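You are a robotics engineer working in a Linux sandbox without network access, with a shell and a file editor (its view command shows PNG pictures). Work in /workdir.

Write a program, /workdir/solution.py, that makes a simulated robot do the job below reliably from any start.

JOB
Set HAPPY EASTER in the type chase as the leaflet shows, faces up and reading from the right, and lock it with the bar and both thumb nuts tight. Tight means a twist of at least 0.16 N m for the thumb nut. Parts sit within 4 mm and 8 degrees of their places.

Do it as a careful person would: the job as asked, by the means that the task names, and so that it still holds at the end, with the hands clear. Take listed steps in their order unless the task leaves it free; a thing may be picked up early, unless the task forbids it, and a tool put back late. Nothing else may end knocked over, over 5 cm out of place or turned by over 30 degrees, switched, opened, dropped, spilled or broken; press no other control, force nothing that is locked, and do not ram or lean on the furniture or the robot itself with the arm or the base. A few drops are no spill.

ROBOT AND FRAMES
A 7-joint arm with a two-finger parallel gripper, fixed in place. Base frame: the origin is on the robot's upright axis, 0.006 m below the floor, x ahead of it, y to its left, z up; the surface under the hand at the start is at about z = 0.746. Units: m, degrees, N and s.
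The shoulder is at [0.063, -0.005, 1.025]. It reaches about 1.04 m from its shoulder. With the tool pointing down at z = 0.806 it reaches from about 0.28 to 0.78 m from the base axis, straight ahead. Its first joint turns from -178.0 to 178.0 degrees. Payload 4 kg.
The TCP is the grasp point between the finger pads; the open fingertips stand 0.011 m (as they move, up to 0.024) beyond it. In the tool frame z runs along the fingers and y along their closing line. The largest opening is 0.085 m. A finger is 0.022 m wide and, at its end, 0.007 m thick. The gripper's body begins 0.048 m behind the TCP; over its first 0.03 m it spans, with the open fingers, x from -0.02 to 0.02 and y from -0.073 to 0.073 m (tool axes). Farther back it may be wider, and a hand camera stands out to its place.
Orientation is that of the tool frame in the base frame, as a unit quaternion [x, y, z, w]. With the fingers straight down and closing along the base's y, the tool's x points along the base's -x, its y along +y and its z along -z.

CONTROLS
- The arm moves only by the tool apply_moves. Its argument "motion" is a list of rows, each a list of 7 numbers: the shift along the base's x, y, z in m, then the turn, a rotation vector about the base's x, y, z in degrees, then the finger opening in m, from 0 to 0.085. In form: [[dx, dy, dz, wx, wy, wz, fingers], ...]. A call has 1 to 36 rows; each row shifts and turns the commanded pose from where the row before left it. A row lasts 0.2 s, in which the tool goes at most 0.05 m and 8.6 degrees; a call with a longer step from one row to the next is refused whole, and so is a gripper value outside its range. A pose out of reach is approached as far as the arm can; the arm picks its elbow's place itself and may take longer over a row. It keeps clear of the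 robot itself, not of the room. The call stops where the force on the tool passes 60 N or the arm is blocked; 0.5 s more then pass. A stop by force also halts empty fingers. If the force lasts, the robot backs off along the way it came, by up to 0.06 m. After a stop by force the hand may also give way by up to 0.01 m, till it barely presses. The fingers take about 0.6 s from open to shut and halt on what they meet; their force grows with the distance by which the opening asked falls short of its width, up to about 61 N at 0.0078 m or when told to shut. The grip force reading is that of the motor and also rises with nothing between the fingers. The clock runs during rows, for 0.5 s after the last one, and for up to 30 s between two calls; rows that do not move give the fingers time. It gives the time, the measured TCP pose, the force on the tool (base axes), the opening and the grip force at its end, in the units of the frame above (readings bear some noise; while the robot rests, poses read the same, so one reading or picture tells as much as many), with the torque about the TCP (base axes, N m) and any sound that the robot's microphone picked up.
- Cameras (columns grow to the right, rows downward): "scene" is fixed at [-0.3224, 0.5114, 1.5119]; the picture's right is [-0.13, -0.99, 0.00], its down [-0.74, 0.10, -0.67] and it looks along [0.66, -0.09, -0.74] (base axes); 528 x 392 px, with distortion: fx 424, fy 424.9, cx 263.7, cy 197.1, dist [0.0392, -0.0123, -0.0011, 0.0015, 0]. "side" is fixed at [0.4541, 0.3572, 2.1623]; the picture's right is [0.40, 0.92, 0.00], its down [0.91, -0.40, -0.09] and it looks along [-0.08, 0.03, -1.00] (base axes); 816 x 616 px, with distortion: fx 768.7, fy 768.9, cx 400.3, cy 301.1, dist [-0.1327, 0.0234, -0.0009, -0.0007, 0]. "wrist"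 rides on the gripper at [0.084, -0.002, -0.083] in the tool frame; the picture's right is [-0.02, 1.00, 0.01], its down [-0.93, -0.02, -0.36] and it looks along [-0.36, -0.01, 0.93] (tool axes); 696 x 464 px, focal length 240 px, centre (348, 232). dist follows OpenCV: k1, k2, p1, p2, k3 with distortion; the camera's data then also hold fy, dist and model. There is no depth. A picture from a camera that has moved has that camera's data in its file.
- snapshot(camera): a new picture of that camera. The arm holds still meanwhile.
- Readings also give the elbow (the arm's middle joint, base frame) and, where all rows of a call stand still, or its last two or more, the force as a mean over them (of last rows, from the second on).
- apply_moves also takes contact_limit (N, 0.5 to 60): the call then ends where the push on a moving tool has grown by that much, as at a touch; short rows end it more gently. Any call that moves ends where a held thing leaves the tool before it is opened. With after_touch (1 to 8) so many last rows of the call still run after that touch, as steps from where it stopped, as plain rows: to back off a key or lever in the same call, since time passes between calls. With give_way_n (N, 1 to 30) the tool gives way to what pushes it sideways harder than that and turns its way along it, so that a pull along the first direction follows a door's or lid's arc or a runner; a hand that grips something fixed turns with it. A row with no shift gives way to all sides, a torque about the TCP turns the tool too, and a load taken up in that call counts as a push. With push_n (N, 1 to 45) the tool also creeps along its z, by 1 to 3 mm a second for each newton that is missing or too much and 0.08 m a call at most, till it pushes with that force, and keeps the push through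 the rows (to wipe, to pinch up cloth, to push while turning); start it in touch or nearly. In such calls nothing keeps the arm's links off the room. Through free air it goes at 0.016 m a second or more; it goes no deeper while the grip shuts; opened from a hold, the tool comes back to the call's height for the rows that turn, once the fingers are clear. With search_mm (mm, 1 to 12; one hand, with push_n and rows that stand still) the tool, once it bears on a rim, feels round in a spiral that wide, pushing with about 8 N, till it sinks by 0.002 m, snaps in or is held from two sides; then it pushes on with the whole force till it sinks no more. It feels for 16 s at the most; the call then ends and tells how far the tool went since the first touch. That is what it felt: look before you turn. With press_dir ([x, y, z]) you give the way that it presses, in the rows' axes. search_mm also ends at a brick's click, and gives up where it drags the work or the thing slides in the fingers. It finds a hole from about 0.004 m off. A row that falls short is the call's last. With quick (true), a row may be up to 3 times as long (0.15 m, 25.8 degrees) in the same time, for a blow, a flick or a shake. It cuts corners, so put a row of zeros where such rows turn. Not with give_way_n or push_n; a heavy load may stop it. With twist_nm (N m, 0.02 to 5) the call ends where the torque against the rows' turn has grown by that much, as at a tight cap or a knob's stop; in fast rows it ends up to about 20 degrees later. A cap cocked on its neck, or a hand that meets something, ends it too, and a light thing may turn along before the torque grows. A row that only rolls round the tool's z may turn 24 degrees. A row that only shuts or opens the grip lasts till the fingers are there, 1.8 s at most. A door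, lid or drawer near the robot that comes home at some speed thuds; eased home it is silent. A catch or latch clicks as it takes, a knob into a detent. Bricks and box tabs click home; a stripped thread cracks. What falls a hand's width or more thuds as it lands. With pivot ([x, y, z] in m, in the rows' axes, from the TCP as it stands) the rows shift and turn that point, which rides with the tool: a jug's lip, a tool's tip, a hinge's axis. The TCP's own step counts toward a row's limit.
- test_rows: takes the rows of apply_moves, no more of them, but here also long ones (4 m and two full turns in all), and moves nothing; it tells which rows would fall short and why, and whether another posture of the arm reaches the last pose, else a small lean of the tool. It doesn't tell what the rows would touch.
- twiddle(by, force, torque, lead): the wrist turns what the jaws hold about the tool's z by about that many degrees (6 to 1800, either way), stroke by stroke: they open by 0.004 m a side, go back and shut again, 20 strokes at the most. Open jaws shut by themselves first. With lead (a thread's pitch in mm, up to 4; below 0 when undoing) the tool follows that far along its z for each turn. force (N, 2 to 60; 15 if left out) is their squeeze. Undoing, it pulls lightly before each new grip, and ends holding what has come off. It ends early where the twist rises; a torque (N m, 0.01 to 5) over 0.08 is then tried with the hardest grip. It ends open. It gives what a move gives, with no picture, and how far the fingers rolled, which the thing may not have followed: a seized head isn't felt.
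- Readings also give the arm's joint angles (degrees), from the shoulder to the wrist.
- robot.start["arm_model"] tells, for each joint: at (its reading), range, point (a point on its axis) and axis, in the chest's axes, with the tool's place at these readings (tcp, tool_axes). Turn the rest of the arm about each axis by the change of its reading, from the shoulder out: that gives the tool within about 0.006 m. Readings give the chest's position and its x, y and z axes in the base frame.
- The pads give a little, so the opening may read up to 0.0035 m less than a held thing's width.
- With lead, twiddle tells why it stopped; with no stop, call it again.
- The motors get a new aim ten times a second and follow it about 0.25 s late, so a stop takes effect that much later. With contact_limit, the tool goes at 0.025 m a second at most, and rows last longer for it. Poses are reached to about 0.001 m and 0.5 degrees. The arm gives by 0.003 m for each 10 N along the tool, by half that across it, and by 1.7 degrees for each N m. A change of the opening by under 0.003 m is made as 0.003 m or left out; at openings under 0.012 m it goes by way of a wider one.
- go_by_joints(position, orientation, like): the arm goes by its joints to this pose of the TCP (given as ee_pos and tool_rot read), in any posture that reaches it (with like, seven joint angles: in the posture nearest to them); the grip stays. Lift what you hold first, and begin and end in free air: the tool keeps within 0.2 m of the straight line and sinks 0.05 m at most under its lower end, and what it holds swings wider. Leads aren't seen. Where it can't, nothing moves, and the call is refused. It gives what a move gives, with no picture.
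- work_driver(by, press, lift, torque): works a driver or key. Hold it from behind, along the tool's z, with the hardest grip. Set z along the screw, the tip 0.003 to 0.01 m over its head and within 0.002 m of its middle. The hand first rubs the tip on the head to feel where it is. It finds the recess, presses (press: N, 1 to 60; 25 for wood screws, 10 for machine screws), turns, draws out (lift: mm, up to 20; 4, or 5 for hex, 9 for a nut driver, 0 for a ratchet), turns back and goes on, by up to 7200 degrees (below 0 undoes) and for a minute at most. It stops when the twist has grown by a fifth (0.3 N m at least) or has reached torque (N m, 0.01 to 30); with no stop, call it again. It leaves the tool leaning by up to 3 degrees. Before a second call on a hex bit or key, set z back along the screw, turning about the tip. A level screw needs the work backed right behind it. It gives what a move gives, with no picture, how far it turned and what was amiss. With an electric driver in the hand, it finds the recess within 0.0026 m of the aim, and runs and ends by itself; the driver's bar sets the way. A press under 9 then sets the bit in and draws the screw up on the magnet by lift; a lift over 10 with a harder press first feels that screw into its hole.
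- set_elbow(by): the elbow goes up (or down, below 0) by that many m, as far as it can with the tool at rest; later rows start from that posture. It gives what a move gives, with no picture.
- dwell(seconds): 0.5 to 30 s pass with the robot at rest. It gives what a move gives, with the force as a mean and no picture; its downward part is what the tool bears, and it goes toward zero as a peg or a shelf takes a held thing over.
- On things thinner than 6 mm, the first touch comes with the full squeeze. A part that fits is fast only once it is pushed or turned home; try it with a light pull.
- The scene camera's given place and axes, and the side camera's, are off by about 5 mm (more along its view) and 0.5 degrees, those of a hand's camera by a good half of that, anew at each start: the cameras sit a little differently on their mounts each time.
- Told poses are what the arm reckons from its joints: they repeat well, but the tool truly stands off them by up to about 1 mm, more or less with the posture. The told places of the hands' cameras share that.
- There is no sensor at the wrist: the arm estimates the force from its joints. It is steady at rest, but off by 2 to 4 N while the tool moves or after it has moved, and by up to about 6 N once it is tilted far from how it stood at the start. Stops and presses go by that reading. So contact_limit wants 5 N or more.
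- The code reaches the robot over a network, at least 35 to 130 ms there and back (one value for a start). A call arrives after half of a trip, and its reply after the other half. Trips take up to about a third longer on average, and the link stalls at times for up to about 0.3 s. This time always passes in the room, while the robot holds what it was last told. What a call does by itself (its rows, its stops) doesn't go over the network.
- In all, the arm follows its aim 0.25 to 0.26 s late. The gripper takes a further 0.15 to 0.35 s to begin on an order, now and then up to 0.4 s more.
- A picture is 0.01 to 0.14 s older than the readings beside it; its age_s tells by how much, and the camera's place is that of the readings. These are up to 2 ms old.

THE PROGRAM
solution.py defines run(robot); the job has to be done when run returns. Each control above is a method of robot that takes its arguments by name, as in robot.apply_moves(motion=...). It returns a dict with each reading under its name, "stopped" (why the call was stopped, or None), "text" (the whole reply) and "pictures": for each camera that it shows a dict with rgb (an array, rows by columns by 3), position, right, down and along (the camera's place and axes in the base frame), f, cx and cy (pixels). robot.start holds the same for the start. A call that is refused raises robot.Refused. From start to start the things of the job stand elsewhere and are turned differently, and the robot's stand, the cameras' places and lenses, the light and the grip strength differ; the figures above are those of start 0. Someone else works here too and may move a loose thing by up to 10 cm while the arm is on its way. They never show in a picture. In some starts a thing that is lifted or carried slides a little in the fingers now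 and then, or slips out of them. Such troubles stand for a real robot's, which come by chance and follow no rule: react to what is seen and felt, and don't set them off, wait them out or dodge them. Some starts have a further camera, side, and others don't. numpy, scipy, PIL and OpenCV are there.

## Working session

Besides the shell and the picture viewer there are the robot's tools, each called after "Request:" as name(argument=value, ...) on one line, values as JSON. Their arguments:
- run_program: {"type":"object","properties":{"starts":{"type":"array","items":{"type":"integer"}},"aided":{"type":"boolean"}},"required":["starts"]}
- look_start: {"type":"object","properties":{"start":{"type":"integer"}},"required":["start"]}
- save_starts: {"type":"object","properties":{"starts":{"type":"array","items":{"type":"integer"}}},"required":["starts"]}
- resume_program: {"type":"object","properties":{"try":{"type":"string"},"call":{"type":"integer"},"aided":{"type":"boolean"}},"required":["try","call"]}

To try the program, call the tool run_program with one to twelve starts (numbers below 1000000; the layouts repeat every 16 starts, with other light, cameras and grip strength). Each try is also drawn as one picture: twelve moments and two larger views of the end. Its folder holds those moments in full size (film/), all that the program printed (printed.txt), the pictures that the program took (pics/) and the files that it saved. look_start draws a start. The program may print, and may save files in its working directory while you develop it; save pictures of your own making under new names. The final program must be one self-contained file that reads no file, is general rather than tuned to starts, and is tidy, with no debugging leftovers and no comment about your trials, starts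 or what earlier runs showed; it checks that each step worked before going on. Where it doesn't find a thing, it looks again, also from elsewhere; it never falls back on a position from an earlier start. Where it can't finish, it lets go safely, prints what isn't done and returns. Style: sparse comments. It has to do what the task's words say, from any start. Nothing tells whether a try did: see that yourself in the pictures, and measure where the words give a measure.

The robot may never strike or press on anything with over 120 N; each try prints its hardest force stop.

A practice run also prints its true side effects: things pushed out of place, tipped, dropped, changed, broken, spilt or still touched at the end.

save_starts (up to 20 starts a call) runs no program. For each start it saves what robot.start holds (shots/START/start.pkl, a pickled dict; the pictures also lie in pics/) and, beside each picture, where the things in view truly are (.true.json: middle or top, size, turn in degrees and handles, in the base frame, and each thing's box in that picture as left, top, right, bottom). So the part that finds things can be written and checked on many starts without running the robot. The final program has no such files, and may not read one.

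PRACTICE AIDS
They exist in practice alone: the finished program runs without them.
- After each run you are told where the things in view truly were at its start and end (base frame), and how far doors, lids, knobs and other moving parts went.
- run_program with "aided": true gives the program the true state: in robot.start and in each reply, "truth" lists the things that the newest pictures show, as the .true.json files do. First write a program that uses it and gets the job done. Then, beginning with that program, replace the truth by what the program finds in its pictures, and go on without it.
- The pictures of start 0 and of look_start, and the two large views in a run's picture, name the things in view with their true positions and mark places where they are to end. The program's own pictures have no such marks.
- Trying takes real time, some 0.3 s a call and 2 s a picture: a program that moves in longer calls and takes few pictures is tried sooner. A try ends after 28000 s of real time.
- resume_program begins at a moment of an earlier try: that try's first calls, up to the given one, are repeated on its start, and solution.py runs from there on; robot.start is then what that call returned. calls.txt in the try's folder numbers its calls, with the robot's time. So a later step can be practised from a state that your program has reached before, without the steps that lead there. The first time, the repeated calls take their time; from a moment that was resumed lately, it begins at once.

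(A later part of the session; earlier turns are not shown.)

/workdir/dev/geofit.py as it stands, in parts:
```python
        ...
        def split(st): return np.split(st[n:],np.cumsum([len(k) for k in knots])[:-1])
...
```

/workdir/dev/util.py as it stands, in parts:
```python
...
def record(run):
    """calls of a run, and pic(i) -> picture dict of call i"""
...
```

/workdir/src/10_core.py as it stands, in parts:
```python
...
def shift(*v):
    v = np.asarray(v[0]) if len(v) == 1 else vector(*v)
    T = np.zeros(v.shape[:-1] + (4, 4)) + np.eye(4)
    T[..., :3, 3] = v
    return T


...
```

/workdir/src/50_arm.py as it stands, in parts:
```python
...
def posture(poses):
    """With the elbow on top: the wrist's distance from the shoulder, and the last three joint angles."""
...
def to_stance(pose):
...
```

Request:
run_program(starts=[16,17,18,19,20,21,22,24], aided=true)

```text
start 16: the program ran to its end; ended at 8 s after 3 calls; force stops 0; side effects: none; picture: runs/014_start16/film.png
truly, at the start (base frame, m): type chase middle [0.435, 0.503, 0.76], turned -102.0 degrees; daisy ornament block middle [0.255, 0.823, 0.758], turned -58.0 degrees; letter h block middle [0.304, 0.679, 0.766], turned 99.0 degrees; letter a block middle [0.575, 0.123, 0.766], turned 1.0 degrees; letter p block middle [0.522, 0.217, 0.766], turned 17.0 degrees; letter p block middle [0.129, 0.695, 0.766], turned 30.0 degrees; letter y block middle [0.297, 0.563, 0.766], turned -39.0 degrees; daisy ornament block middle [0.652, 0.426, 0.758], turned -43.0 degrees; letter e block middle [0.341, 0.763, 0.758], turned 29.0 degrees; letter a block middle [0.7, 0.347, 0.758], turned -66.0 degrees; letter s block middle [0.022, 0.643, 0.758], turned 115.0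 degrees; letter t block middle [0.419, 0.186, 0.758], turned -70.0 degrees; letter e block middle [0.214, 0.589, 0.766], turned 31.0 degrees; letter r block middle [0.456, 0.153, 0.758], turned 32.0 degrees; egg ornament block middle [0.359, 0.72, 0.758], turned 111.0 degrees; lock bar middle [0.605, 0.324, 0.76], turned 128.0 degrees
truly, at the end (base frame, m): type chase middle [0.435, 0.503, 0.76], turned -102.0 degrees; daisy ornament block middle [0.255, 0.823, 0.758], turned -58.0 degrees; letter h block middle [0.304, 0.679, 0.766], turned 99.0 degrees; letter a block middle [0.575, 0.123, 0.766], turned 1.0 degrees; letter p block middle [0.522, 0.217, 0.766], turned 17.0 degrees; letter p block middle [0.129, 0.695, 0.766], turned 30.0 degrees; letter y block middle [0.297, 0.563, 0.766], turned -39.0 degrees; daisy ornament block middle [0.652, 0.426, 0.758], turned -43.0 degrees; letter e block middle [0.341, 0.763, 0.758], turned 29.0 degrees; letter a block middle [0.7, 0.347, 0.758], turned -66.0 degrees; letter s block middle [0.022, 0.643, 0.758], turned 115.0 degrees; letter t block middle [0.419, 0.186, 0.758], turned -70.0 degrees; letter e block middle [0.214, 0.589, 0.766], turned 31.0 degrees; letter r block middle [0.456, 0.153, 0.758], turned 32.0 degrees; egg ornament block middle [0.359, 0.72, 0.758], turned 111.0 degrees; lock bar middle [0.605, 0.324, 0.76], turned 128.0 degrees
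CRASH ance(np.linspace(arm.stance, stance, 2 + int(effort(arm.stance, stance)))[1:]), rest=2)
    ~~~~~~^^^^^^^^^^^^^^^^^^^^^^^^^^^^^^^^^^^^^^^^^^^^^^^^^^^^^^^^^^^^^^^^^^^^^^^^^^^^^^^^^^^^^^^^^^^^^^^
  File "solution.py", line 620, in go
    raise Mishap(stopped)
<run_path>.Mishap: a pose is out of reach

start 17: the program ran to its end; ended at 7 s after 3 calls; force stops 0; side effects: none; picture: runs/014_start17/film.png
truly, at the start (base frame, m): type chase middle [0.325, 0.437, 0.763], turned -119.0 degrees; daisy ornament block middle [0.264, 0.644, 0.769], turned -170.0 degrees; letter h block middle [0.36, 0.295, 0.761], turned 125.0 degrees; letter a block middle [0.112, 0.708, 0.769], turned 106.0 degrees; letter p block middle [0.551, 0.16, 0.769], turned -42.0 degrees; letter p block middle [0.337, 0.253, 0.761], turned -162.0 degrees; letter y block middle [0.25, 0.583, 0.761], turned -139.0 degrees; daisy ornament block middle [0.543, 0.453, 0.761], turned 176.0 degrees; letter e block middle [0.273, 0.707, 0.761], turned -94.0 degrees; letter a block middle [0.442, 0.38, 0.761], turned -116.0 degrees; letter s block middle [-0.025, 0.657, 0.769], turned 23.0 degrees; letter t block middle [0.134, 0.553, 0.769], turned -122.0 degrees; letter e block middle [0.188, 0.72, 0.769], turned 96.0 degrees; letter r block middle [0.529, 0.098, 0.761], turned -72.0 degrees; egg ornament block middle [0.063, 0.526, 0.761], turned 139.0 degrees; lock bar middle [0.585, 0.301, 0.763], turned 124.0 degrees
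truly, at the end (base frame, m): type chase middle [0.325, 0.437, 0.763], turned -119.0 degrees; daisy ornament block middle [0.264, 0.644, 0.769], turned -170.0 degrees; letter h block middle [0.36, 0.295, 0.761], turned 125.0 degrees; letter a block middle [0.112, 0.708, 0.769], turned 106.0 degrees; letter p block middle [0.551, 0.16, 0.769], turned -42.0 degrees; letter p block middle [0.337, 0.253, 0.761], turned -162.0 degrees; letter y block middle [0.25, 0.583, 0.761], turned -139.0 degrees; daisy ornament block middle [0.543, 0.453, 0.761], turned 176.0 degrees; letter e block middle [0.273, 0.707, 0.761], turned -94.0 degrees; letter a block middle [0.442, 0.38, 0.761], turned -116.0 degrees; letter s block middle [-0.025, 0.657, 0.769], turned 23.0 degrees; letter t block middle [0.134, 0.553, 0.769], turned -122.0 degrees; letter e block middle [0.188, 0.72, 0.769], turned 96.0 degrees; letter r block middle [0.529, 0.098, 0.761], turned -72.0 degrees; egg ornament block middle [0.063, 0.526, 0.761], turned 139.0 degrees; lock bar middle [0.585, 0.301, 0.763], turned 124.0 degrees
CRASH ance(np.linspace(arm.stance, stance, 2 + int(effort(arm.stance, stance)))[1:]), rest=2)
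    ~~~~~~^^^^^^^^^^^^^^^^^^^^^^^^^^^^^^^^^^^^^^^^^^^^^^^^^^^^^^^^^^^^^^^^^^^^^^^^^^^^^^^^^^^^^^^^^^^^^^^
  File "solution.py", line 620, in go
    raise Mishap(stopped)
<run_path>.Mishap: a pose is out of reach

start 18: the program ran to its end; ended at 85 s after 66 calls; force stops 0; side effects: none; picture: runs/014_start18/film.png
truly, at the start (base frame, m): type chase middle [0.498, 0.004, 0.751], turned 133.0 degrees; daisy ornament block middle [0.593, 0.315, 0.756], turned 142.0 degrees; letter h block middle [0.59, -0.217, 0.749], turned 136.0 degrees; letter a block middle [0.328, 0.276, 0.749], turned -66.0 degrees; letter p block middle [0.345, 0.375, 0.749], turned 81.0 degrees; letter p block middle [0.274, -0.257, 0.749], turned 96.0 degrees; letter y block middle [0.424, -0.291, 0.756], turned -116.0 degrees; daisy ornament block middle [0.325, -0.196, 0.749], turned 112.0 degrees; letter e block middle [0.585, 0.214, 0.756], turned -75.0 degrees; letter a block middle [0.517, 0.187, 0.756], turned -117.0 degrees; letter s block middle [0.457, 0.186, 0.756], turned -65.0 degrees; letter t block middle [0.278, -0.184, 0.749], turned -118.0 degrees; letter e block middle [0.558, 0.316, 0.756], turned -8.0 degrees; letter r block middle [0.592, -0.162, 0.749], turned -53.0 degrees; egg ornament block middle [0.658, 0.223, 0.749], turned 105.0 degrees; lock bar middle [0.504, -0.317, 0.751], turned -75.0 degrees
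truly, at the end (base frame, m): type chase middle [0.498, 0.004, 0.751], turned 133.0 degrees; daisy ornament block middle [0.593, 0.315, 0.756], turned 142.0 degrees; letter h block middle [0.59, -0.217, 0.749], turned 136.0 degrees; letter a block middle [0.328, 0.276, 0.749], turned -66.0 degrees; letter p block middle [0.345, 0.375, 0.749], turned 81.0 degrees; letter p block middle [0.274, -0.257, 0.749], turned 96.0 degrees; letter y block middle [0.424, -0.291, 0.756], turned -116.0 degrees; daisy ornament block middle [0.325, -0.196, 0.749], turned 112.0 degrees; letter e block middle [0.585, 0.214, 0.756], turned -75.0 degrees; letter a block middle [0.517, 0.187, 0.756], turned -117.0 degrees; letter s block middle [0.457, 0.186, 0.756], turned -65.0 degrees; letter t block middle [0.278, -0.184, 0.749], turned -118.0 degrees; letter e block middle [0.558, 0.316, 0.756], turned -8.0 degrees; letter r block middle [0.592, -0.162, 0.749], turned -53.0 degrees; egg ornament block middle [0.658, 0.223, 0.749], turned 105.0 degrees; lock bar middle [0.504, -0.317, 0.751], turned -75.0 degrees

start 19: the program ran to its end; ended at 23 s after 23 calls; force stops 0; side effects: none; picture: runs/014_start19/film.png
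truly, at the start (base frame, m): type chase middle [0.371, 0.375, 0.754], turned -103.0 degrees; daisy ornament block middle [0.309, 0.624, 0.752], turned 58.0 degrees; letter h block middle [0.653, 0.205, 0.752], turned 61.0 degrees; letter a block middle [0.193, 0.433, 0.752], turned 17.0 degrees; letter p block middle [0.053, 0.605, 0.759], turned -41.0 degrees; letter p block middle [0.569, 0.25, 0.759], turned 100.0 degrees; letter y block middle [0.506, 0.087, 0.759], turned -156.0 degrees; daisy ornament block middle [0.418, 0.193, 0.759], turned 153.0 degrees; letter e block middle [-0.007, 0.521, 0.752], turned -42.0 degrees; letter a block middle [0.612, 0.29, 0.752], turned 72.0 degrees; letter s block middle [0.234, 0.715, 0.752], turned -32.0 degrees; letter t block middle [0.492, 0.028, 0.759], turned -153.0 degrees; letter e block middle [0.157, 0.4, 0.752], turned -77.0 degrees; letter r block middle [0.224, 0.493, 0.759], turned -51.0 degrees; egg ornament block middle [0.329, 0.576, 0.752], turned -79.0 degrees; lock bar middle [0.524, 0.208, 0.754], turned 142.0 degrees
truly, at the end (base frame, m): type chase middle [0.371, 0.375, 0.754], turned -103.0 degrees; daisy ornament block middle [0.309, 0.624, 0.752], turned 58.0 degrees; letter h block middle [0.653, 0.205, 0.752], turned 61.0 degrees; letter a block middle [0.193, 0.433, 0.752], turned 17.0 degrees; letter p block middle [0.053, 0.605, 0.759], turned -41.0 degrees; letter p block middle [0.569, 0.25, 0.759], turned 100.0 degrees; letter y block middle [0.506, 0.087, 0.759], turned -156.0 degrees; daisy ornament block middle [0.418, 0.193, 0.759], turned 153.0 degrees; letter e block middle [-0.007, 0.521, 0.752], turned -42.0 degrees; letter a block middle [0.612, 0.29, 0.752], turned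 72.0 degrees; letter s block middle [0.234, 0.715, 0.752], turned -32.0 degrees; letter t block middle [0.492, 0.028, 0.759], turned -153.0 degrees; letter e block middle [0.157, 0.4, 0.752], turned -77.0 degrees; letter r block middle [0.224, 0.493, 0.759], turned -51.0 degrees; egg ornament block middle [0.329, 0.576, 0.752], turned -79.0 degrees; lock bar middle [0.524, 0.208, 0.754], turned 142.0 degrees
CRASH ance(np.linspace(arm.stance, stance, 2 + int(effort(arm.stance, stance)))[1:]), rest=2)
    ~~~~~~^^^^^^^^^^^^^^^^^^^^^^^^^^^^^^^^^^^^^^^^^^^^^^^^^^^^^^^^^^^^^^^^^^^^^^^^^^^^^^^^^^^^^^^^^^^^^^^
  File "solution.py", line 620, in go
    raise Mishap(stopped)
<run_path>.Mishap: a pose is out of reach

start 20: the program ran to its end; ended at 7 s after 3 calls; force stops 0; side effects: none; picture: runs/014_start20/film.png
truly, at the start (base frame, m): type chase middle [0.434, 0.377, 0.745], turned -52.0 degrees; daisy ornament block middle [0.08, 0.437, 0.743], turned 59.0 degrees; letter h block middle [0.259, 0.554, 0.751], turned 166.0 degrees; letter a block middle [0.483, 0.193, 0.751], turned -125.0 degrees; letter p block middle [0.247, 0.719, 0.743], turned 9.0 degrees; letter p block middle [0.224, 0.459, 0.751], turned -168.0 degrees; letter y block middle [0.339, 0.474, 0.743], turned 46.0 degrees; daisy ornament block middle [0.601, -0.006, 0.751], turned -19.0 degrees; letter e block middle [0.097, 0.542, 0.751], turned -178.0 degrees; letter a block middle [0.403, 0.072, 0.743], turned 140.0 degrees; letter s block middle [0.283, 0.417, 0.743], turned 122.0 degrees; letter t block middle [0.353, 0.13, 0.743], turned 113.0 degrees; letter e block middle [0.156, 0.657, 0.751], turned -65.0 degrees; letter r block middle [0.692, 0.207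, 0.743], turned 34.0 degrees; egg ornament block middle [0.505, 0.137, 0.751], turned -147.0 degrees; lock bar middle [0.632, 0.151, 0.745], turned 135.0 degrees
truly, at the end (base frame, m): type chase middle [0.434, 0.377, 0.745], turned -52.0 degrees; daisy ornament block middle [0.08, 0.437, 0.743], turned 59.0 degrees; letter h block middle [0.259, 0.554, 0.751], turned 166.0 degrees; letter a block middle [0.483, 0.193, 0.751], turned -125.0 degrees; letter p block middle [0.247, 0.719, 0.743], turned 9.0 degrees; letter p block middle [0.224, 0.459, 0.751], turned -168.0 degrees; letter y block middle [0.339, 0.474, 0.743], turned 46.0 degrees; daisy ornament block middle [0.601, -0.006, 0.751], turned -19.0 degrees; letter e block middle [0.097, 0.542, 0.751], turned -178.0 degrees; letter a block middle [0.403, 0.072, 0.743], turned 140.0 degrees; letter s block middle [0.283, 0.417, 0.743], turned 122.0 degrees; letter t block middle [0.353, 0.13, 0.743], turned 113.0 degrees; letter e block middle [0.156, 0.657, 0.751], turned -65.0 degrees; letter r block middle [0.692, 0.207, 0.743], turned 34.0 degrees; egg ornament block middle [0.505, 0.137, 0.751], turned -147.0 degrees; lock bar middle [0.632, 0.151, 0.745], turned 135.0 degrees
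CRASH ance(np.linspace(arm.stance, stance, 2 + int(effort(arm.stance, stance)))[1:]), rest=2)
    ~~~~~~^^^^^^^^^^^^^^^^^^^^^^^^^^^^^^^^^^^^^^^^^^^^^^^^^^^^^^^^^^^^^^^^^^^^^^^^^^^^^^^^^^^^^^^^^^^^^^^
  File "solution.py", line 620, in go
    raise Mishap(stopped)
<run_path>.Mishap: a pose is out of reach

start 21: the program ran to its end; ended at 102 s after 74 calls; force stops 0; side effects: none; picture: runs/014_start21/film.png
truly, at the start (base frame, m): type chase middle [0.571, 0.049, 0.748], turned 159.0 degrees; daisy ornament block middle [0.514, -0.141, 0.754], turned 141.0 degrees; letter h block middle [0.438, -0.22, 0.745], turned 166.0 degrees; letter a block middle [0.668, 0.424, 0.747], turned -98.0 degrees; letter p block middle [0.359, 0.353, 0.747], turned -99.0 degrees; letter p block middle [0.534, 0.446, 0.754], turned 87.0 degrees; letter y block middle [0.45, 0.418, 0.754], turned -81.0 degrees; daisy ornament block middle [0.692, -0.256, 0.754], turned -121.0 degrees; letter e block middle [0.371, 0.425, 0.747], turned 10.0 degrees; letter a block middle [0.455, -0.186, 0.754], turned 163.0 degrees; letter s block middle [0.363, 0.206, 0.747], turned 22.0 degrees; letter t block middle [0.703, -0.204, 0.75], turned -49.0 degrees; letter e block middle [0.54, 0.235, 0.754], turned -135.0 degrees; letter r block middle [0.725, -0.148, 0.747], turned 19.0 degrees; egg ornament block middle [0.413, 0.223, 0.747], turned -171.0 degrees; lock bar middle [0.628, -0.182, 0.749], turned 92.0 degrees
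truly, at the end (base frame, m): type chase middle [0.571, 0.049, 0.748], turned 159.0 degrees; daisy ornament block middle [0.514, -0.141, 0.754], turned 141.0 degrees; letter h block middle [0.438, -0.22, 0.745], turned 166.0 degrees; letter a block middle [0.668, 0.424, 0.747], turned -98.0 degrees; letter p block middle [0.359, 0.353, 0.747], turned -99.0 degrees; letter p block middle [0.534, 0.446, 0.754], turned 87.0 degrees; letter y block middle [0.45, 0.418, 0.754], turned -81.0 degrees; daisy ornament block middle [0.692, -0.256, 0.754], turned -121.0 degrees; letter e block middle [0.371, 0.425, 0.747], turned 10.0 degrees; letter a block middle [0.455, -0.186, 0.754], turned 163.0 degrees; letter s block middle [0.363, 0.206, 0.747], turned 22.0 degrees; letter t block middle [0.703, -0.204, 0.75], turned -49.0 degrees; letter e block middle [0.54, 0.235, 0.754], turned -135.0 degrees; letter r block middle [0.725, -0.148, 0.747], turned 19.0 degrees; egg ornament block middle [0.413, 0.223, 0.747], turned -171.0 degrees; lock bar middle [0.628, -0.182, 0.749], turned 92.0 degrees

start 22: the program ran to its end; ended at 8 s after 3 calls; force stops 0; side effects: none; picture: runs/014_start22/film.png
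truly, at the start (base frame, m): type chase middle [0.342, 0.38, 0.762], turned 44.0 degrees; daisy ornament block middle [0.208, 0.416, 0.756], turned 6.0 degrees; letter h block middle [0.4, 0.104, 0.76], turned 49.0 degrees; letter a block middle [0.017, 0.637, 0.758], turned -45.0 degrees; letter p block middle [0.232, 0.506, 0.768], turned 33.0 degrees; letter p block middle [0.695, 0.262, 0.76], turned 100.0 degrees; letter y block middle [0.562, 0.124, 0.768], turned -12.0 degrees; daisy ornament block middle [0.349, 0.156, 0.76], turned -142.0 degrees; letter e block middle [0.247, 0.627, 0.76], turned 165.0 degrees; letter a block middle [0.473, 0.212, 0.768], turned 85.0 degrees; letter s block middle [0.015, 0.433, 0.76], turned -137.0 degrees; letter t block middle [0.143, 0.449, 0.768], turned 56.0 degrees; letter e block middle [0.176, 0.706, 0.76], turned 41.0 degrees; letter r block middle [0.569, 0.382, 0.76], turned -146.0 degrees; egg ornament block middle [0.008, 0.583, 0.768], turned 102.0 degrees; lock bar middle [0.604, 0.26, 0.762], turned -53.0 degrees
truly, at the end (base frame, m): type chase middle [0.342, 0.38, 0.762], turned 44.0 degrees; daisy ornament block middle [0.208, 0.416, 0.756], turned 6.0 degrees; letter h block middle [0.4, 0.104, 0.76], turned 49.0 degrees; letter a block middle [0.017, 0.637, 0.758], turned -45.0 degrees; letter p block middle [0.232, 0.506, 0.768], turned 33.0 degrees; letter p block middle [0.695, 0.262, 0.76], turned 100.0 degrees; letter y block middle [0.562, 0.124, 0.768], turned -12.0 degrees; daisy ornament block middle [0.349, 0.156, 0.76], turned -142.0 degrees; letter e block middle [0.247, 0.627, 0.76], turned 165.0 degrees; letter a block middle [0.473, 0.212, 0.768], turned 85.0 degrees; letter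 s block middle [0.015, 0.433, 0.76], turned -137.0 degrees; letter t block middle [0.143, 0.449, 0.768], turned 56.0 degrees; letter e block middle [0.176, 0.706, 0.76], turned 41.0 degrees; letter r block middle [0.569, 0.382, 0.76], turned -146.0 degrees; egg ornament block middle [0.008, 0.583, 0.768], turned 102.0 degrees; lock bar middle [0.604, 0.26, 0.762], turned -53.0 degrees
CRASH ance(np.linspace(arm.stance, stance, 2 + int(effort(arm.stance, stance)))[1:]), rest=2)
    ~~~~~~^^^^^^^^^^^^^^^^^^^^^^^^^^^^^^^^^^^^^^^^^^^^^^^^^^^^^^^^^^^^^^^^^^^^^^^^^^^^^^^^^^^^^^^^^^^^^^^
  File "solution.py", line 620, in go
    raise Mishap(stopped)
<run_path>.Mishap: a pose is out of reach

start 24: the program ran to its end; ended at 94 s after 70 calls; force stops 0; side effects: none; picture: runs/014_start24/film.png
truly, at the start (base frame, m): type chase middle [0.567, 0.016, 0.762], turned 110.0 degrees; daisy ornament block middle [0.285, 0.354, 0.76], turned 149.0 degrees; letter h block middle [0.565, -0.234, 0.767], turned -78.0 degrees; letter a block middle [0.464, 0.306, 0.767], turned -6.0 degrees; letter p block middle [0.591, 0.361, 0.757], turned -162.0 degrees; letter p block middle [0.347, -0.383, 0.76], turned -22.0 degrees; letter y block middle [0.334, 0.148, 0.76], turned -76.0 degrees; daisy ornament block middle [0.571, -0.344, 0.767], turned 121.0 degrees; letter e block middle [0.506, 0.179, 0.767], turned 115.0 degrees; letter a block middle [0.564, -0.136, 0.76], turned 9.0 degrees; letter s block middle [0.288, 0.254, 0.76], turned 54.0 degrees; letter t block middle [0.508, -0.324, 0.767], turned 13.0 degrees; letter e block middle [0.446, 0.12, 0.76], turned -103.0 degrees; letter r block middle [0.51, -0.416, 0.76], turned -21.0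 degrees; egg ornament block middle [0.311, 0.307, 0.76], turned -28.0 degrees; lock bar middle [0.642, -0.249, 0.754], turned 95.0 degrees
truly, at the end (base frame, m): type chase middle [0.567, 0.016, 0.762], turned 110.0 degrees; daisy ornament block middle [0.285, 0.354, 0.76], turned 149.0 degrees; letter h block middle [0.565, -0.234, 0.767], turned -78.0 degrees; letter a block middle [0.464, 0.306, 0.767], turned -6.0 degrees; letter p block middle [0.591, 0.361, 0.757], turned -162.0 degrees; letter p block middle [0.347, -0.383, 0.76], turned -22.0 degrees; letter y block middle [0.334, 0.148, 0.76], turned -76.0 degrees; daisy ornament block middle [0.571, -0.344, 0.767], turned 121.0 degrees; letter e block middle [0.506, 0.179, 0.767], turned 115.0 degrees; letter a block middle [0.564, -0.136, 0.76], turned 9.0 degrees; letter s block middle [0.288, 0.254, 0.76], turned 54.0 degrees; letter t block middle [0.508, -0.324, 0.767], turned 13.0 degrees; letter e block middle [0.446, 0.12, 0.76], turned -103.0 degrees; letter r block middle [0.51, -0.416, 0.76], turned -21.0 degrees; egg ornament block middle [0.311, 0.307, 0.76], turned -28.0 degrees; lock bar middle [0.642, -0.249, 0.754], turned 95.0 degrees
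```

Request:
run_program(starts=[25,26,27,28,29,30,31], aided=true)

```text
start 25: the program ran to its end; ended at 95 s after 74 calls; force stops 0; side effects: none; picture: runs/015_start25/film.png
truly, at the start (base frame, m): type chase middle [0.386, 0.384, 0.754], turned 19.0 degrees; daisy ornament block middle [0.313, 0.672, 0.752], turned 67.0 degrees; letter h block middle [0.615, 0.159, 0.76], turned -170.0 degrees; letter a block middle [0.006, 0.559, 0.752], turned -25.0 degrees; letter p block middle [0.665, 0.172, 0.76], turned 116.0 degrees; letter p block middle [0.35, 0.126, 0.752], turned -175.0 degrees; letter y block middle [0.492, 0.181, 0.76], turned 19.0 degrees; daisy ornament block middle [0.262, 0.551, 0.76], turned 61.0 degrees; letter e block middle [0.192, 0.619, 0.76], turned 82.0 degrees; letter a block middle [0.381, 0.197, 0.752], turned 146.0 degrees; letter s block middle [0.265, 0.728, 0.752], turned 87.0 degrees; letter t block middle [0.688, 0.223, 0.75], turned -158.0 degrees; letter e block middle [0.193, 0.734, 0.756], turned 38.0 degrees; letter r block middle [0.147, 0.444, 0.76], turned -135.0 degrees; egg ornament block middle [0.046, 0.524, 0.752], turned 39.0 degrees; lock bar middle [0.52, 0.298, 0.751], turned 39.0 degrees
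truly, at the end (base frame, m): type chase middle [0.386, 0.384, 0.754], turned 19.0 degrees; daisy ornament block middle [0.313, 0.672, 0.752], turned 67.0 degrees; letter h block middle [0.615, 0.159, 0.76], turned -170.0 degrees; letter a block middle [0.006, 0.559, 0.752], turned -25.0 degrees; letter p block middle [0.665, 0.172, 0.76], turned 116.0 degrees; letter p block middle [0.35, 0.126, 0.752], turned -175.0 degrees; letter y block middle [0.492, 0.181, 0.76], turned 19.0 degrees; daisy ornament block middle [0.262, 0.551, 0.76], turned 61.0 degrees; letter e block middle [0.192, 0.619, 0.76], turned 82.0 degrees; letter a block middle [0.381, 0.197, 0.752], turned 146.0 degrees; letter s block middle [0.265, 0.728, 0.752], turned 87.0 degrees; letter t block middle [0.688, 0.223, 0.75], turned -158.0 degrees; letter e block middle [0.193, 0.734, 0.756], turned 38.0 degrees; letter r block middle [0.147, 0.444, 0.76], turned -135.0 degrees; egg ornament block middle [0.046, 0.524, 0.752], turned 39.0 degrees; lock bar middle [0.52, 0.298, 0.751], turned 39.0 degrees

start 26: the program ran to its end; ended at 83 s after 66 calls; force stops 0; side effects: none; picture: runs/015_start26/film.png
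truly, at the start (base frame, m): type chase middle [0.434, -0.034, 0.745], turned 9.0 degrees; daisy ornament block middle [0.637, 0.263, 0.743], turned 162.0 degrees; letter h block middle [0.523, 0.193, 0.751], turned -11.0 degrees; letter a block middle [0.506, -0.297, 0.751], turned 131.0 degrees; letter p block middle [0.31, 0.157, 0.743], turned -36.0 degrees; letter p block middle [0.381, -0.173, 0.751], turned 23.0 degrees; letter y block middle [0.5, -0.185, 0.751], turned 135.0 degrees; daisy ornament block middle [0.403, 0.36, 0.751], turned 53.0 degrees; letter e block middle [0.439, -0.253, 0.751], turned -51.0 degrees; letter a block middle [0.292, -0.178, 0.743], turned 82.0 degrees; letter s block middle [0.464, 0.123, 0.743], turned -17.0 degrees; letter t block middle [0.432, -0.327, 0.751], turned 66.0 degrees; letter e block middle [0.328, 0.323, 0.743], turned -76.0 degrees; letter r block middle [0.381, 0.144, 0.751], turned 129.0 degrees; egg ornament block middle [0.618, 0.354, 0.743], turned -161.0 degrees; lock bar middle [0.584, -0.226, 0.738], turned 80.0 degrees
truly, at the end (base frame, m): type chase middle [0.434, -0.034, 0.745], turned 9.0 degrees; daisy ornament block middle [0.637, 0.263, 0.743], turned 162.0 degrees; letter h block middle [0.523, 0.193, 0.751], turned -11.0 degrees; letter a block middle [0.506, -0.297, 0.751], turned 131.0 degrees; letter p block middle [0.31, 0.157, 0.743], turned -36.0 degrees; letter p block middle [0.381, -0.173, 0.751], turned 23.0 degrees; letter y block middle [0.5, -0.185, 0.751], turned 135.0 degrees; daisy ornament block middle [0.403, 0.36, 0.751], turned 53.0 degrees; letter e block middle [0.439, -0.253, 0.751], turned -51.0 degrees; letter a block middle [0.292, -0.178, 0.743],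 turned 82.0 degrees; letter s block middle [0.464, 0.123, 0.743], turned -17.0 degrees; letter t block middle [0.432, -0.327, 0.751], turned 66.0 degrees; letter e block middle [0.328, 0.323, 0.743], turned -76.0 degrees; letter r block middle [0.381, 0.144, 0.751], turned 129.0 degrees; egg ornament block middle [0.618, 0.354, 0.743], turned -161.0 degrees; lock bar middle [0.584, -0.226, 0.738], turned 80.0 degrees

start 27: the program ran to its end; ended at 25 s after 25 calls; force stops 0; side effects: none; picture: runs/015_start27/film.png
truly, at the start (base frame, m): type chase middle [0.604, 0.065, 0.751], turned 114.0 degrees; daisy ornament block middle [0.37, 0.248, 0.749], turned -78.0 degrees; letter h block middle [0.519, -0.302, 0.758], turned 112.0 degrees; letter a block middle [0.696, 0.46, 0.749], turned 144.0 degrees; letter p block middle [0.365, 0.366, 0.749], turned 37.0 degrees; letter p block middle [0.345, -0.147, 0.749], turned 108.0 degrees; letter y block middle [0.672, 0.229, 0.749], turned -6.0 degrees; daisy ornament block middle [0.354, -0.065, 0.749], turned 58.0 degrees; letter e block middle [0.372, 0.455, 0.749], turned 71.0 degrees; letter a block middle [0.345, -0.297, 0.749], turned 144.0 degrees; letter s block middle [0.569, 0.434, 0.758], turned -97.0 degrees; letter t block middle [0.515, -0.098, 0.758], turned 113.0 degrees; letter e block middle [0.432, 0.274, 0.758], turned 170.0 degrees; letter r block middle [0.575, -0.107, 0.758], turned 166.0 degrees; egg ornament block middle [0.65, 0.377, 0.749], turned 143.0 degrees; lock bar middle [0.677, -0.225, 0.749], turned 29.0 degrees
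truly, at the end (base frame, m): type chase middle [0.604, 0.065, 0.751], turned 114.0 degrees; daisy ornament block middle [0.37, 0.248, 0.749], turned -78.0 degrees; letter h block middle [0.519, -0.302, 0.758], turned 112.0 degrees; letter a block middle [0.696, 0.46, 0.749], turned 144.0 degrees; letter p block middle [0.365, 0.366, 0.749], turned 37.0 degrees; letter p block middle [0.345, -0.147, 0.749], turned 108.0 degrees; letter y block middle [0.672, 0.229, 0.749], turned -6.0 degrees; daisy ornament block middle [0.354, -0.065, 0.749], turned 58.0 degrees; letter e block middle [0.372, 0.455, 0.749], turned 71.0 degrees; letter a block middle [0.345, -0.297, 0.749], turned 144.0 degrees; letter s block middle [0.569, 0.434, 0.758], turned -97.0 degrees; letter t block middle [0.515, -0.098, 0.758], turned 113.0 degrees; letter e block middle [0.432, 0.274, 0.758], turned 170.0 degrees; letter r block middle [0.575, -0.107, 0.758], turned 166.0 degrees; egg ornament block middle [0.65, 0.377, 0.749], turned 143.0 degrees; lock bar middle [0.677, -0.225, 0.749], turned 29.0 degrees
CRASH ance(np.linspace(arm.stance, stance, 2 + int(effort(arm.stance, stance)))[1:]), rest=2)
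    ~~~~~~^^^^^^^^^^^^^^^^^^^^^^^^^^^^^^^^^^^^^^^^^^^^^^^^^^^^^^^^^^^^^^^^^^^^^^^^^^^^^^^^^^^^^^^^^^^^^^^
  File "solution.py", line 620, in go
    raise Mishap(stopped)
<run_path>.Mishap: a pose is out of reach

start 28: the program ran to its end; ended at 83 s after 66 calls; force stops 0; side effects: none; picture: runs/015_start28/film.png
truly, at the start (base frame, m): type chase middle [0.443, -0.056, 0.758], turned 147.0 degrees; daisy ornament block middle [0.374, 0.289, 0.764], turned 127.0 degrees; letter h block middle [0.27, -0.244, 0.756], turned 166.0 degrees; letter a block middle [0.503, 0.293, 0.764], turned -30.0 degrees; letter p block middle [0.552, 0.078, 0.756], turned 27.0 degrees; letter p block middle [0.366, -0.432, 0.764], turned 96.0 degrees; letter y block middle [0.312, 0.251, 0.756], turned 124.0 degrees; daisy ornament block middle [0.259, -0.377, 0.756], turned -19.0 degrees; letter e block middle [0.636, 0.285, 0.756], turned -139.0 degrees; letter a block middle [0.582, -0.191, 0.756], turned 120.0 degrees; letter s block middle [0.422, 0.085, 0.753], turned 58.0 degrees; letter t block middle [0.587, -0.299, 0.756], turned 82.0 degrees; letter e block middle [0.627, 0.175, 0.756], turned -52.0 degrees; letter r block middle [0.329, -0.337, 0.764], turned 158.0 degrees; egg ornament block middle [0.618, 0.111, 0.756], turned -45.0 degrees; lock bar middle [0.532, -0.382, 0.759], turned -49.0 degrees
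truly, at the end (base frame, m): type chase middle [0.443, -0.056, 0.758], turned 147.0 degrees; daisy ornament block middle [0.374, 0.289, 0.764], turned 127.0 degrees; letter h block middle [0.27, -0.244, 0.756], turned 166.0 degrees; letter a block middle [0.503, 0.293, 0.764], turned -30.0 degrees; letter p block middle [0.552, 0.078, 0.756], turned 27.0 degrees; letter p block middle [0.366, -0.432, 0.764], turned 96.0 degrees; letter y block middle [0.312, 0.251, 0.756], turned 124.0 degrees; daisy ornament block middle [0.259, -0.377, 0.756], turned -19.0 degrees; letter e block middle [0.636, 0.285, 0.756], turned -139.0 degrees; letter a block middle [0.582, -0.191, 0.756], turned 120.0 degrees; letter s block middle [0.422, 0.085, 0.753], turned 58.0 degrees; letter t block middle [0.587, -0.299, 0.756], turned 82.0 degrees; letter e block middle [0.627, 0.175, 0.756], turned -52.0 degrees; letter r block middle [0.329, -0.337, 0.764], turned 158.0 degrees; egg ornament block middle [0.618, 0.111, 0.756], turned -45.0 degrees; lock bar middle [0.532, -0.382, 0.759], turned -49.0 degrees

start 29: the program ran to its end; ended at 7 s after 3 calls; force stops 0; side effects: none; picture: runs/015_start29/film.png
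truly, at the start (base frame, m): type chase middle [0.398, 0.409, 0.75], turned -126.0 degrees; daisy ornament block middle [0.21, 0.389, 0.748], turned -163.0 degrees; letter h block middle [0.769, 0.227, 0.748], turned 97.0 degrees; letter a block middle [0.134, 0.555, 0.755], turned 54.0 degrees; letter p block middle [0.022, 0.564, 0.748], turned -155.0 degrees; letter p block middle [0.634, 0.364, 0.748], turned -134.0 degrees; letter y block middle [0.341, 0.593, 0.755], turned 21.0 degrees; daisy ornament block middle [0.653, 0.047, 0.748], turned 129.0 degrees; letter e block middle [0.24, 0.443, 0.755], turned -178.0 degrees; letter a block middle [0.47, 0.086, 0.748], turned 115.0 degrees; letter s block middle [0.202, 0.69, 0.755], turned -149.0 degrees; letter t block middle [0.533, 0.008, 0.748], turned 97.0 degrees; letter e block middle [0.161, 0.45, 0.748], turned 34.0 degrees; letter r block middle [0.396, 0.168, 0.748], turned 160.0 degrees; egg ornament block middle [0.11, 0.496, 0.748], turned -151.0 degrees; lock bar middle [0.545, 0.293, 0.75], turned 161.0 degrees
truly, at the end (base frame, m): type chase middle [0.398, 0.409, 0.75], turned -126.0 degrees; daisy ornament block middle [0.21, 0.389, 0.748], turned -163.0 degrees; letter h block middle [0.769, 0.227, 0.748], turned 97.0 degrees; letter a block middle [0.134, 0.555, 0.755], turned 54.0 degrees; letter p block middle [0.022, 0.564, 0.748], turned -155.0 degrees; letter p block middle [0.634, 0.364, 0.748], turned -134.0 degrees; letter y block middle [0.341, 0.593, 0.755], turned 21.0 degrees; daisy ornament block middle [0.653, 0.047, 0.748], turned 129.0 degrees; letter e block middle [0.24, 0.443, 0.755], turned -178.0 degrees; letter a block middle [0.47, 0.086, 0.748], turned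 115.0 degrees; letter s block middle [0.202, 0.69, 0.755], turned -149.0 degrees; letter t block middle [0.533, 0.008, 0.748], turned 97.0 degrees; letter e block middle [0.161, 0.45, 0.748], turned 34.0 degrees; letter r block middle [0.396, 0.168, 0.748], turned 160.0 degrees; egg ornament block middle [0.11, 0.496, 0.748], turned -151.0 degrees; lock bar middle [0.545, 0.293, 0.75], turned 161.0 degrees
CRASH ance(np.linspace(arm.stance, stance, 2 + int(effort(arm.stance, stance)))[1:]), rest=2)
    ~~~~~~^^^^^^^^^^^^^^^^^^^^^^^^^^^^^^^^^^^^^^^^^^^^^^^^^^^^^^^^^^^^^^^^^^^^^^^^^^^^^^^^^^^^^^^^^^^^^^^
  File "solution.py", line 620, in go
    raise Mishap(stopped)
<run_path>.Mishap: a pose is out of reach

start 30: the program ran to its end; ended at 24 s after 23 calls; force stops 0; side effects: none; picture: runs/015_start30/film.png
truly, at the start (base frame, m): type chase middle [0.338, 0.438, 0.751], turned -150.0 degrees; daisy ornament block middle [0.128, 0.475, 0.746], turned 0.0 degrees; letter h block middle [0.59, 0.139, 0.749], turned 125.0 degrees; letter a block middle [0.302, 0.682, 0.749], turned 79.0 degrees; letter p block middle [0.162, 0.568, 0.758], turned -164.0 degrees; letter p block middle [0.642, 0.319, 0.75], turned 143.0 degrees; letter y block middle [0.202, 0.77, 0.749], turned -160.0 degrees; daisy ornament block middle [0.348, 0.17, 0.749], turned -2.0 degrees; letter e block middle [0.497, 0.396, 0.758], turned 164.0 degrees; letter a block middle [0.572, 0.419, 0.749], turned -170.0 degrees; letter s block middle [0.018, 0.698, 0.758], turned -13.0 degrees; letter t block middle [0.392, 0.35, 0.747], turned 100.0 degrees; letter e block middle [0.053, 0.482, 0.749], turned -81.0 degrees; letter r block middle [0.099, 0.706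, 0.758], turned -43.0 degrees; egg ornament block middle [-0.052, 0.607, 0.749], turned -117.0 degrees; lock bar middle [0.542, 0.316, 0.752], turned 148.0 degrees
truly, at the end (base frame, m): type chase middle [0.338, 0.438, 0.751], turned -150.0 degrees; daisy ornament block middle [0.128, 0.475, 0.746], turned 0.0 degrees; letter h block middle [0.59, 0.139, 0.749], turned 125.0 degrees; letter a block middle [0.302, 0.682, 0.749], turned 79.0 degrees; letter p block middle [0.162, 0.568, 0.758], turned -164.0 degrees; letter p block middle [0.642, 0.319, 0.75], turned 143.0 degrees; letter y block middle [0.202, 0.77, 0.749], turned -160.0 degrees; daisy ornament block middle [0.348, 0.17, 0.749], turned -2.0 degrees; letter e block middle [0.497, 0.396, 0.758], turned 164.0 degrees; letter a block middle [0.572, 0.419, 0.749], turned -170.0 degrees; letter s block middle [0.018, 0.698, 0.758], turned -13.0 degrees; letter t block middle [0.392, 0.35, 0.747], turned 100.0 degrees; letter e block middle [0.053, 0.482, 0.749], turned -81.0 degrees; letter r block middle [0.099, 0.706, 0.758], turned -43.0 degrees; egg ornament block middle [-0.052, 0.607, 0.749], turned -117.0 degrees; lock bar middle [0.542, 0.316, 0.752], turned 148.0 degrees
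CRASH ance(np.linspace(arm.stance, stance, 2 + int(effort(arm.stance, stance)))[1:]), rest=2)
    ~~~~~~^^^^^^^^^^^^^^^^^^^^^^^^^^^^^^^^^^^^^^^^^^^^^^^^^^^^^^^^^^^^^^^^^^^^^^^^^^^^^^^^^^^^^^^^^^^^^^^
  File "solution.py", line 620, in go
    raise Mishap(stopped)
<run_path>.Mishap: a pose is out of reach

start 31: the program ran to its end; ended at 101 s after 74 calls; force stops 0; side effects: none; picture: runs/015_start31/film.png
truly, at the start (base frame, m): type chase middle [0.361, 0.358, 0.746], turned -97.0 degrees; daisy ornament block middle [0.239, 0.607, 0.74], turned 70.0 degrees; letter h block middle [0.661, 0.056, 0.748], turned 86.0 degrees; letter a block middle [0.113, 0.394, 0.744], turned -41.0 degrees; letter p block middle [0.33, 0.583, 0.744], turned 116.0 degrees; letter p block middle [0.141, 0.456, 0.752], turned -89.0 degrees; letter y block middle [0.02, 0.424, 0.744], turned 72.0 degrees; daisy ornament block middle [0.422, 0.122, 0.744], turned -49.0 degrees; letter e block middle [0.261, 0.649, 0.744], turned -41.0 degrees; letter a block middle [0.481, 0.036, 0.744], turned 143.0 degrees; letter s block middle [0.114, 0.643, 0.752], turned -124.0 degrees; letter t block middle [0.49, 0.175, 0.752], turned 11.0 degrees; letter e block middle [0.519, 0.094, 0.752], turned -6.0 degrees; letter r block middle [0.442, 0.084, 0.744], turned -93.0 degrees; egg ornament block middle [0.125, 0.605, 0.752], turned 32.0 degrees; lock bar middle [0.661, 0.27, 0.744], turned -167.0 degrees
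truly, at the end (base frame, m): type chase middle [0.361, 0.358, 0.746], turned -97.0 degrees; daisy ornament block middle [0.239, 0.607, 0.74], turned 70.0 degrees; letter h block middle [0.661, 0.056, 0.748], turned 86.0 degrees; letter a block middle [0.113, 0.394, 0.744], turned -41.0 degrees; letter p block middle [0.33, 0.583, 0.744], turned 116.0 degrees; letter p block middle [0.141, 0.456, 0.752], turned -89.0 degrees; letter y block middle [0.02, 0.424, 0.744], turned 72.0 degrees; daisy ornament block middle [0.422, 0.122, 0.744], turned -49.0 degrees; letter e block middle [0.261, 0.649, 0.744], turned -41.0 degrees; letter a block middle [0.481, 0.036, 0.744], turned 143.0 degrees; letter s block middle [0.114, 0.643, 0.752], turned -124.0 degrees; letter t block middle [0.49, 0.175, 0.752], turned 11.0 degrees; letter e block middle [0.519, 0.094, 0.752], turned -6.0 degrees; letter r block middle [0.442, 0.084, 0.744], turned -93.0 degrees; egg ornament block middle [0.125, 0.605, 0.752], turned 32.0 degrees; lock bar middle [0.661, 0.27, 0.744], turned -167.0 degrees
```

```bash
cd /workdir && cat > /tmp/a.py <<'E'
from dev.util import *
np.set_printoptions(precision=2)
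for r in ['014_start16','014_start17','014_start19','014_start20','014_start22','015_start27','015_start29','015_start30','014_start18','015_start25']:
    C,pic=record(r)
    for i in ([0,2,3] if len(C)<6 else [3,len(C)-3,len(C)-1] if len(C)<40 else [3,13,23,25,35,45]):
        c=C[i][2]; H=shift(c['ee_pos']); H[:3,:3]=Rotation.from_quat(c['tool_rot']).as_matrix()
        print(r,i,to_stance(H),np.array(posture(H)),np.int32(c['joint angles']))
    print(C[-1][2]['text'].split('time_s')[0][:300] if len(C)<40 else '')
print([j['range'] for j in C[0][2]['arm_model']['joints']] if isinstance(C[0][2]['arm_model'],dict) else C[0][2]['arm_model'])
E
python3 /tmp/a.py 2>&1 || PYTHONPATH=. python3 /tmp/a.py
```

```text
014_start16 0 [ 54.18   0.41   1.05 125.82   0.     0.  ] [  0.53   0.    75.8  125.82] [ 54  14   0  89   0  75 126]
014_start16 2 [ 54.13   0.41   1.14 125.87   0.16  -0.03] [  0.59   0.03  91.74 125.85] [ 53  13   0  74   0  91 126]
014_start16 3 [109.93   0.35   1.14   8.48   2.77   0.05] [ 0.54  0.05 88.44  8.52] [ 47  16 -82  83  17  90  -9]

014_start17 0 [83.33  0.42  1.05 96.67  0.    0.  ] [ 0.54  0.   76.68 96.67] [81 16 -2 87  0 76 96]
014_start17 2 [83.42  0.42  1.13 96.58  0.11  0.01] [ 0.59  0.01 92.08 96.59] [81 14 -3 73  0 92 96]
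014_start17 3 [117.6    0.35   1.14   4.34   2.83   0.08] [ 0.55  0.08 88.72  4.42] [ 54  22 -91  83  23  93 -21]

014_start19 3 [-3.99  0.35  1.14 -0.25  2.86  0.09] [ 0.54  0.1  88.65 -0.16] [-1  2  3 85  0 88  0]
014_start19 21 [104.04   0.35   1.15  -0.08   3.    -0.13] [ 0.54  0.13 88.64 -0.19] [ 40  14 -81  84  15  90 -16]
014_start19 23 [111.79   0.35   1.15  -0.19   2.89   0.02] [ 0.54  0.02 88.74 -0.17] [ 47  16 -85  84  17  91 -19]

014_start20 0 [94.64  0.46  1.05 85.36 -0.1   0.12] [ 0.57  0.13 79.13 85.47] [93 21 -1 79  0 79 85]
014_start20 2 [94.62  0.46  1.14 85.38  0.01  0.11] [ 0.62  0.11 94.63 85.45] [93 20 -2 64  0 94 85]
014_start20 3 [116.26   0.36   1.14   4.09   2.77  -0.21] [ 0.55  0.22 88.63  3.9 ] [ 54  19 -85  83  20  92 -17]

014_start22 0 [ 77.5    0.41   1.05 102.5    0.11   0.02] [  0.53   0.03  76.27 102.52] [ 77  14   0  89   0  76 102]
014_start22 2 [ 77.45   0.41   1.14 102.55   0.22   0.05] [  0.58   0.05  91.46 102.59] [ 77  12   0  75   0  91 102]
014_start22 3 [114.83   0.35   1.14   2.65   2.86  -0.15] [ 0.54  0.15 88.71  2.52] [ 51  17 -85  83  18  91 -17]

015_start27 3 [-44.97   0.35   1.14   0.15   3.24  -0.02] [ 0.54  0.02 88.19  0.13] [ 77  -2 123  87   1  88   1]
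015_start27 23 [74.95  0.35  1.14 -0.16  3.58  0.14] [ 0.54  0.15 87.85 -0.02] [173  -6  92  88   6  88  -6]
015_start27 25 [74.91  0.35  1.15 -0.12  3.58  0.14] [ 0.54  0.15 88.19  0.02] [175  -8  92  87   9  88  -8]

015_start29 0 [ 70.84   0.44   1.06 109.16   0.     0.  ] [  0.56   0.    79.57 109.16] [ 70  17   0  82   0  79 109]
015_start29 2 [ 70.85   0.44   1.14 109.15   0.11   0.04] [  0.61   0.04  92.99 109.18] [ 70  16   0  70   0  93 109]
015_start29 3 [116.22   0.36   1.14  12.08   2.95   0.12] [ 0.55  0.13 88.51 12.19] [ 56  16 -80  82  17  91  -6]

015_start30 3 [-0.34  0.35  1.14  0.    2.86  0.12] [ 0.54  0.13 88.59  0.11] [25  2 27 86 -1 88  1]
015_start30 21 [107.82   0.35   1.15  -0.16   3.05   0.09] [ 0.54  0.1  88.57 -0.07] [ 43  15 -83  84  16  90 -18]
015_start30 23 [112.02   0.35   1.15  -0.     3.08   0.14] [ 0.54  0.15 88.58  0.13] [ 47  18 -87  84  19  91 -20]

014_start18 3 [82.03  0.35  1.14  0.01  2.93 -0.12] [ 0.54  0.13 88.54 -0.1 ] [ 71   3 -11  85   0  88   0]
014_start18 13 [22.19  0.35  1.14  0.18  3.15 -0.03] [ 0.54  0.03 88.3   0.16] [36  2 15 86  0 88  1]
014_start18 23 [-37.82   0.35   1.14  -0.1    2.93  -0.09] [ 0.54  0.09 88.61 -0.18] [ 2  2 42 86 -1 88  2]
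014_start18 25 [-37.84   0.5    1.11   0.09  19.15   0.25] [ 0.55  0.34 64.58  0.38] [ -5  13  43  85 -13  65  11]
014_start18 35 [22.11  0.5   1.11  0.1  18.89  0.08] [ 0.55  0.11 64.93  0.19] [37 11 19 84 -5 65  5]
014_start18 45 [82.15  0.5   1.11 -0.04 18.83  0.22] [ 0.55  0.3  65.04  0.21] [76 12 -7 83  1 65 -1]

015_start25 3 [-11.14   0.35   1.14   0.12   3.    -0.05] [ 0.54  0.05 88.45  0.08] [-28   3 -18  85   1  88   0]
015_start25 13 [48.79  0.35  1.14 -0.12  3.03  0.01] [ 0.54  0.01 88.55 -0.11] [  3   5 -50  84   4  88  -4]
015_start25 23 [108.86   0.35   1.14   0.19   3.02  -0.09] [ 0.54  0.09 88.55  0.11] [ 47  11 -75  84  12  89 -12]
015_start25 25 [108.83   0.5    1.11  -0.01  18.95  -0.17] [ 0.55  0.24 64.9  -0.21] [ 64  23 -66  82  28  70 -22]
015_start25 35 [48.81  0.5   1.11  0.06 19.11  0.06] [ 0.55  0.08 64.7   0.12] [ 10  18 -52  83  19  67 -15]
015_start25 45 [-11.1    0.5    1.11  -0.06  18.86  -0.14] [ 0.55  0.19 64.86 -0.23] [-34  14 -31  83  10  65  -8]

Traceback (most recent call last):
  File "/tmp/a.py", line 9, in <module>
    print([j['range'] for j in C[0][2]['arm_model']['joints']] if isinstance(C[0][2]['arm_model'],dict) else C[0][2]['arm_model'])
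                               ~~~~~~~~~~~~~~~~~~~~^^^^^^^^^^
KeyError: 'joints'Traceback (most recent call last):
  File "/tmp/a.py", line 1, in <module>
    from dev.util import *
  File "/workdir/dev/util.py", line 4, in <module>
    for _f in sorted(glob.glob('/workdir/src/*.py')): exec(compile(open(_f).read(),_f,'exec'))
                                                      ~~~~^^^^^^^^^^^^^^^^^^^^^^^^^^^^^^^^^^^^
  File "/workdir/src/10_core.py", line 6, in <module>
    import cv2
ModuleNotFoundError: No module named 'cv2'
```

```bash
cd /workdir && cat > /tmp/a.py <<'E'
from dev.util import *
np.set_printoptions(precision=3)
for r in ['014_start16','014_start19','015_start27']:
    C,pic=record(r)
    print(C[-1][2]['text'][:900]); print(len(C[-1][1]['motion']), {k:v for k,v in C[-1][2].items() if k not in ('text','truth','pictures')}.keys())
print(C[0][2]['arm_model'])
E
python3 /tmp/a.py 2>&1
```

```text
time_s: 7.7
ee_pos: [-0.0606, 0.3326, 1.1426]
tool_rot: [0.512, 0.859, 0.015, -0.019]
force: [2.2, -0.7, 0.9]
wrist_torque: [0.05, 0.34, -0.09]
width: 0.0853
gripper_force: 0.1
joint angles: [47.5, 16.4, -82.1, 83.9, 17.2, 90.9, -9.9]
elbow: [0.144, 0.0761, 1.4302]
out of reach, approached as far as the arm can: row 10 (row 10: the arm would meet the robot's body; short by 0.025 m and 4.0 degrees)
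joints allow a turn about the tool's z of: [0.0, -220.0]
chest position: [0.0, 0.0001, 1.0249]
chest axes: [[1.0, 0.0, 0.0], [0.0, 1.0, 0.0], [0.0, 0.0, 1.0]]
12 dict_keys(['stopped', 'time_s', 'ee_pos', 'tool_rot', 'force', 'wrist_torque', 'width', 'gripper_force', 'joint angles', 'elbow', 'out of reach, approached as far as the arm can', "joints allow a turn about the tool's z of", 'chest position', 'chest axes'])
time_s: 23.1
ee_pos: [-0.0697, 0.3244, 1.1452]
tool_rot: [0.562, 0.827, 0.014, -0.021]
force: [0.7, 3.2, 0.4]
wrist_torque: [-0.41, 0.07, -0.09]
width: 0.0851
gripper_force: 0.1
joint angles: [47.3, 16.7, -85.0, 84.2, 17.7, 91.4, -19.2]
elbow: [0.1459, 0.0771, 1.43]
out of reach, approached as far as the arm can: row 2 (row 2: the arm would meet the robot's body; short by 0.026 m and 4.0 degrees)
joints allow a turn about the tool's z of: [0.0, 0.0]
chest position: [0.0, 0.0, 1.0249]
chest axes: [[1.0, 0.0, 0.0], [0.0, 1.0, 0.0], [0.0, 0.0, 1.0]]
4 dict_keys(['stopped', 'time_s', 'ee_pos', 'tool_rot', 'force', 'wrist_torque', 'width', 'gripper_force', 'joint angles', 'elbow', 'out of reach, approached as far as the arm can', "joints allow a turn about the tool's z of", 'chest position', 'chest axes'])
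time_s: 25.4
ee_pos: [0.1515, 0.3394, 1.1462]
tool_rot: [0.794, 0.607, 0.024, -0.02]
force: [2.6, 0.3, 2.1]
wrist_torque: [-0.02, 0.48, -0.19]
width: 0.0853
gripper_force: 0.1
joint angles: [175.8, -8.6, 92.1, 87.4, 9.0, 88.7, -8.4]
elbow: [0.1172, 0.0082, 1.4422]
out of reach, approached as far as the arm can: row 1 (row 1: joint 1 at its end (1 is at the shoulder); short by 0.037 m and 4.0 degrees)
joints allow a turn about the tool's z of: [170.0, -180.0]
chest position: [-0.0001, -0.0001, 1.0249]
chest axes: [[1.0, 0.0, 0.0], [0.0, 1.0, 0.0], [0.0, 0.0, 1.0]]
6 dict_keys(['stopped', 'time_s', 'ee_pos', 'tool_rot', 'force', 'wrist_torque', 'width', 'gripper_force', 'joint angles', 'elbow', 'out of reach, approached as far as the arm can', "joints allow a turn about the tool's z of", 'chest position', 'chest axes'])
{'at': [128.27, -36.22, 84.51, 91.62, 36.1, 91.85, 136.29], 'range': [[-175.0, 175.0], [-126.0, 126.0], [-175.0, 175.0], [2.0, 145.0], [-175.0, 175.0], [-117.0, 117.0], [-175.0, 175.0]], 'point': [[0.06, 0.0, -0.1284], [0.0642, 0.0033, 0.0], [0.1462, -0.0903, 0.1697], [0.2196, -0.1843, 0.3432], [0.3666, -0.0369, 0.354], [0.4431, 0.0363, 0.3575], [0.4432, 0.0365, 0.1901]], 'axis': [[0.0, 0.0, 1.0], [-0.7851, -0.6193, 0.0], [-0.366, 0.464, -0.8067], [-0.5724, 0.5713, 0.5882], [-0.7231, -0.6899, -0.0337], [-0.6903, 0.7236, -0.0008], [-0.0015, -0.0003, 1.0]], 'slides': [False, False, False, False, False, False, False], 'tcp': [0.4435, 0.0366, 0.048], 'tool_axes': [[-1.0, 0.001, -0.0015], [0.001, 1.0, 0.0003], [0.0015, 0.0003, -1.0]]}
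```

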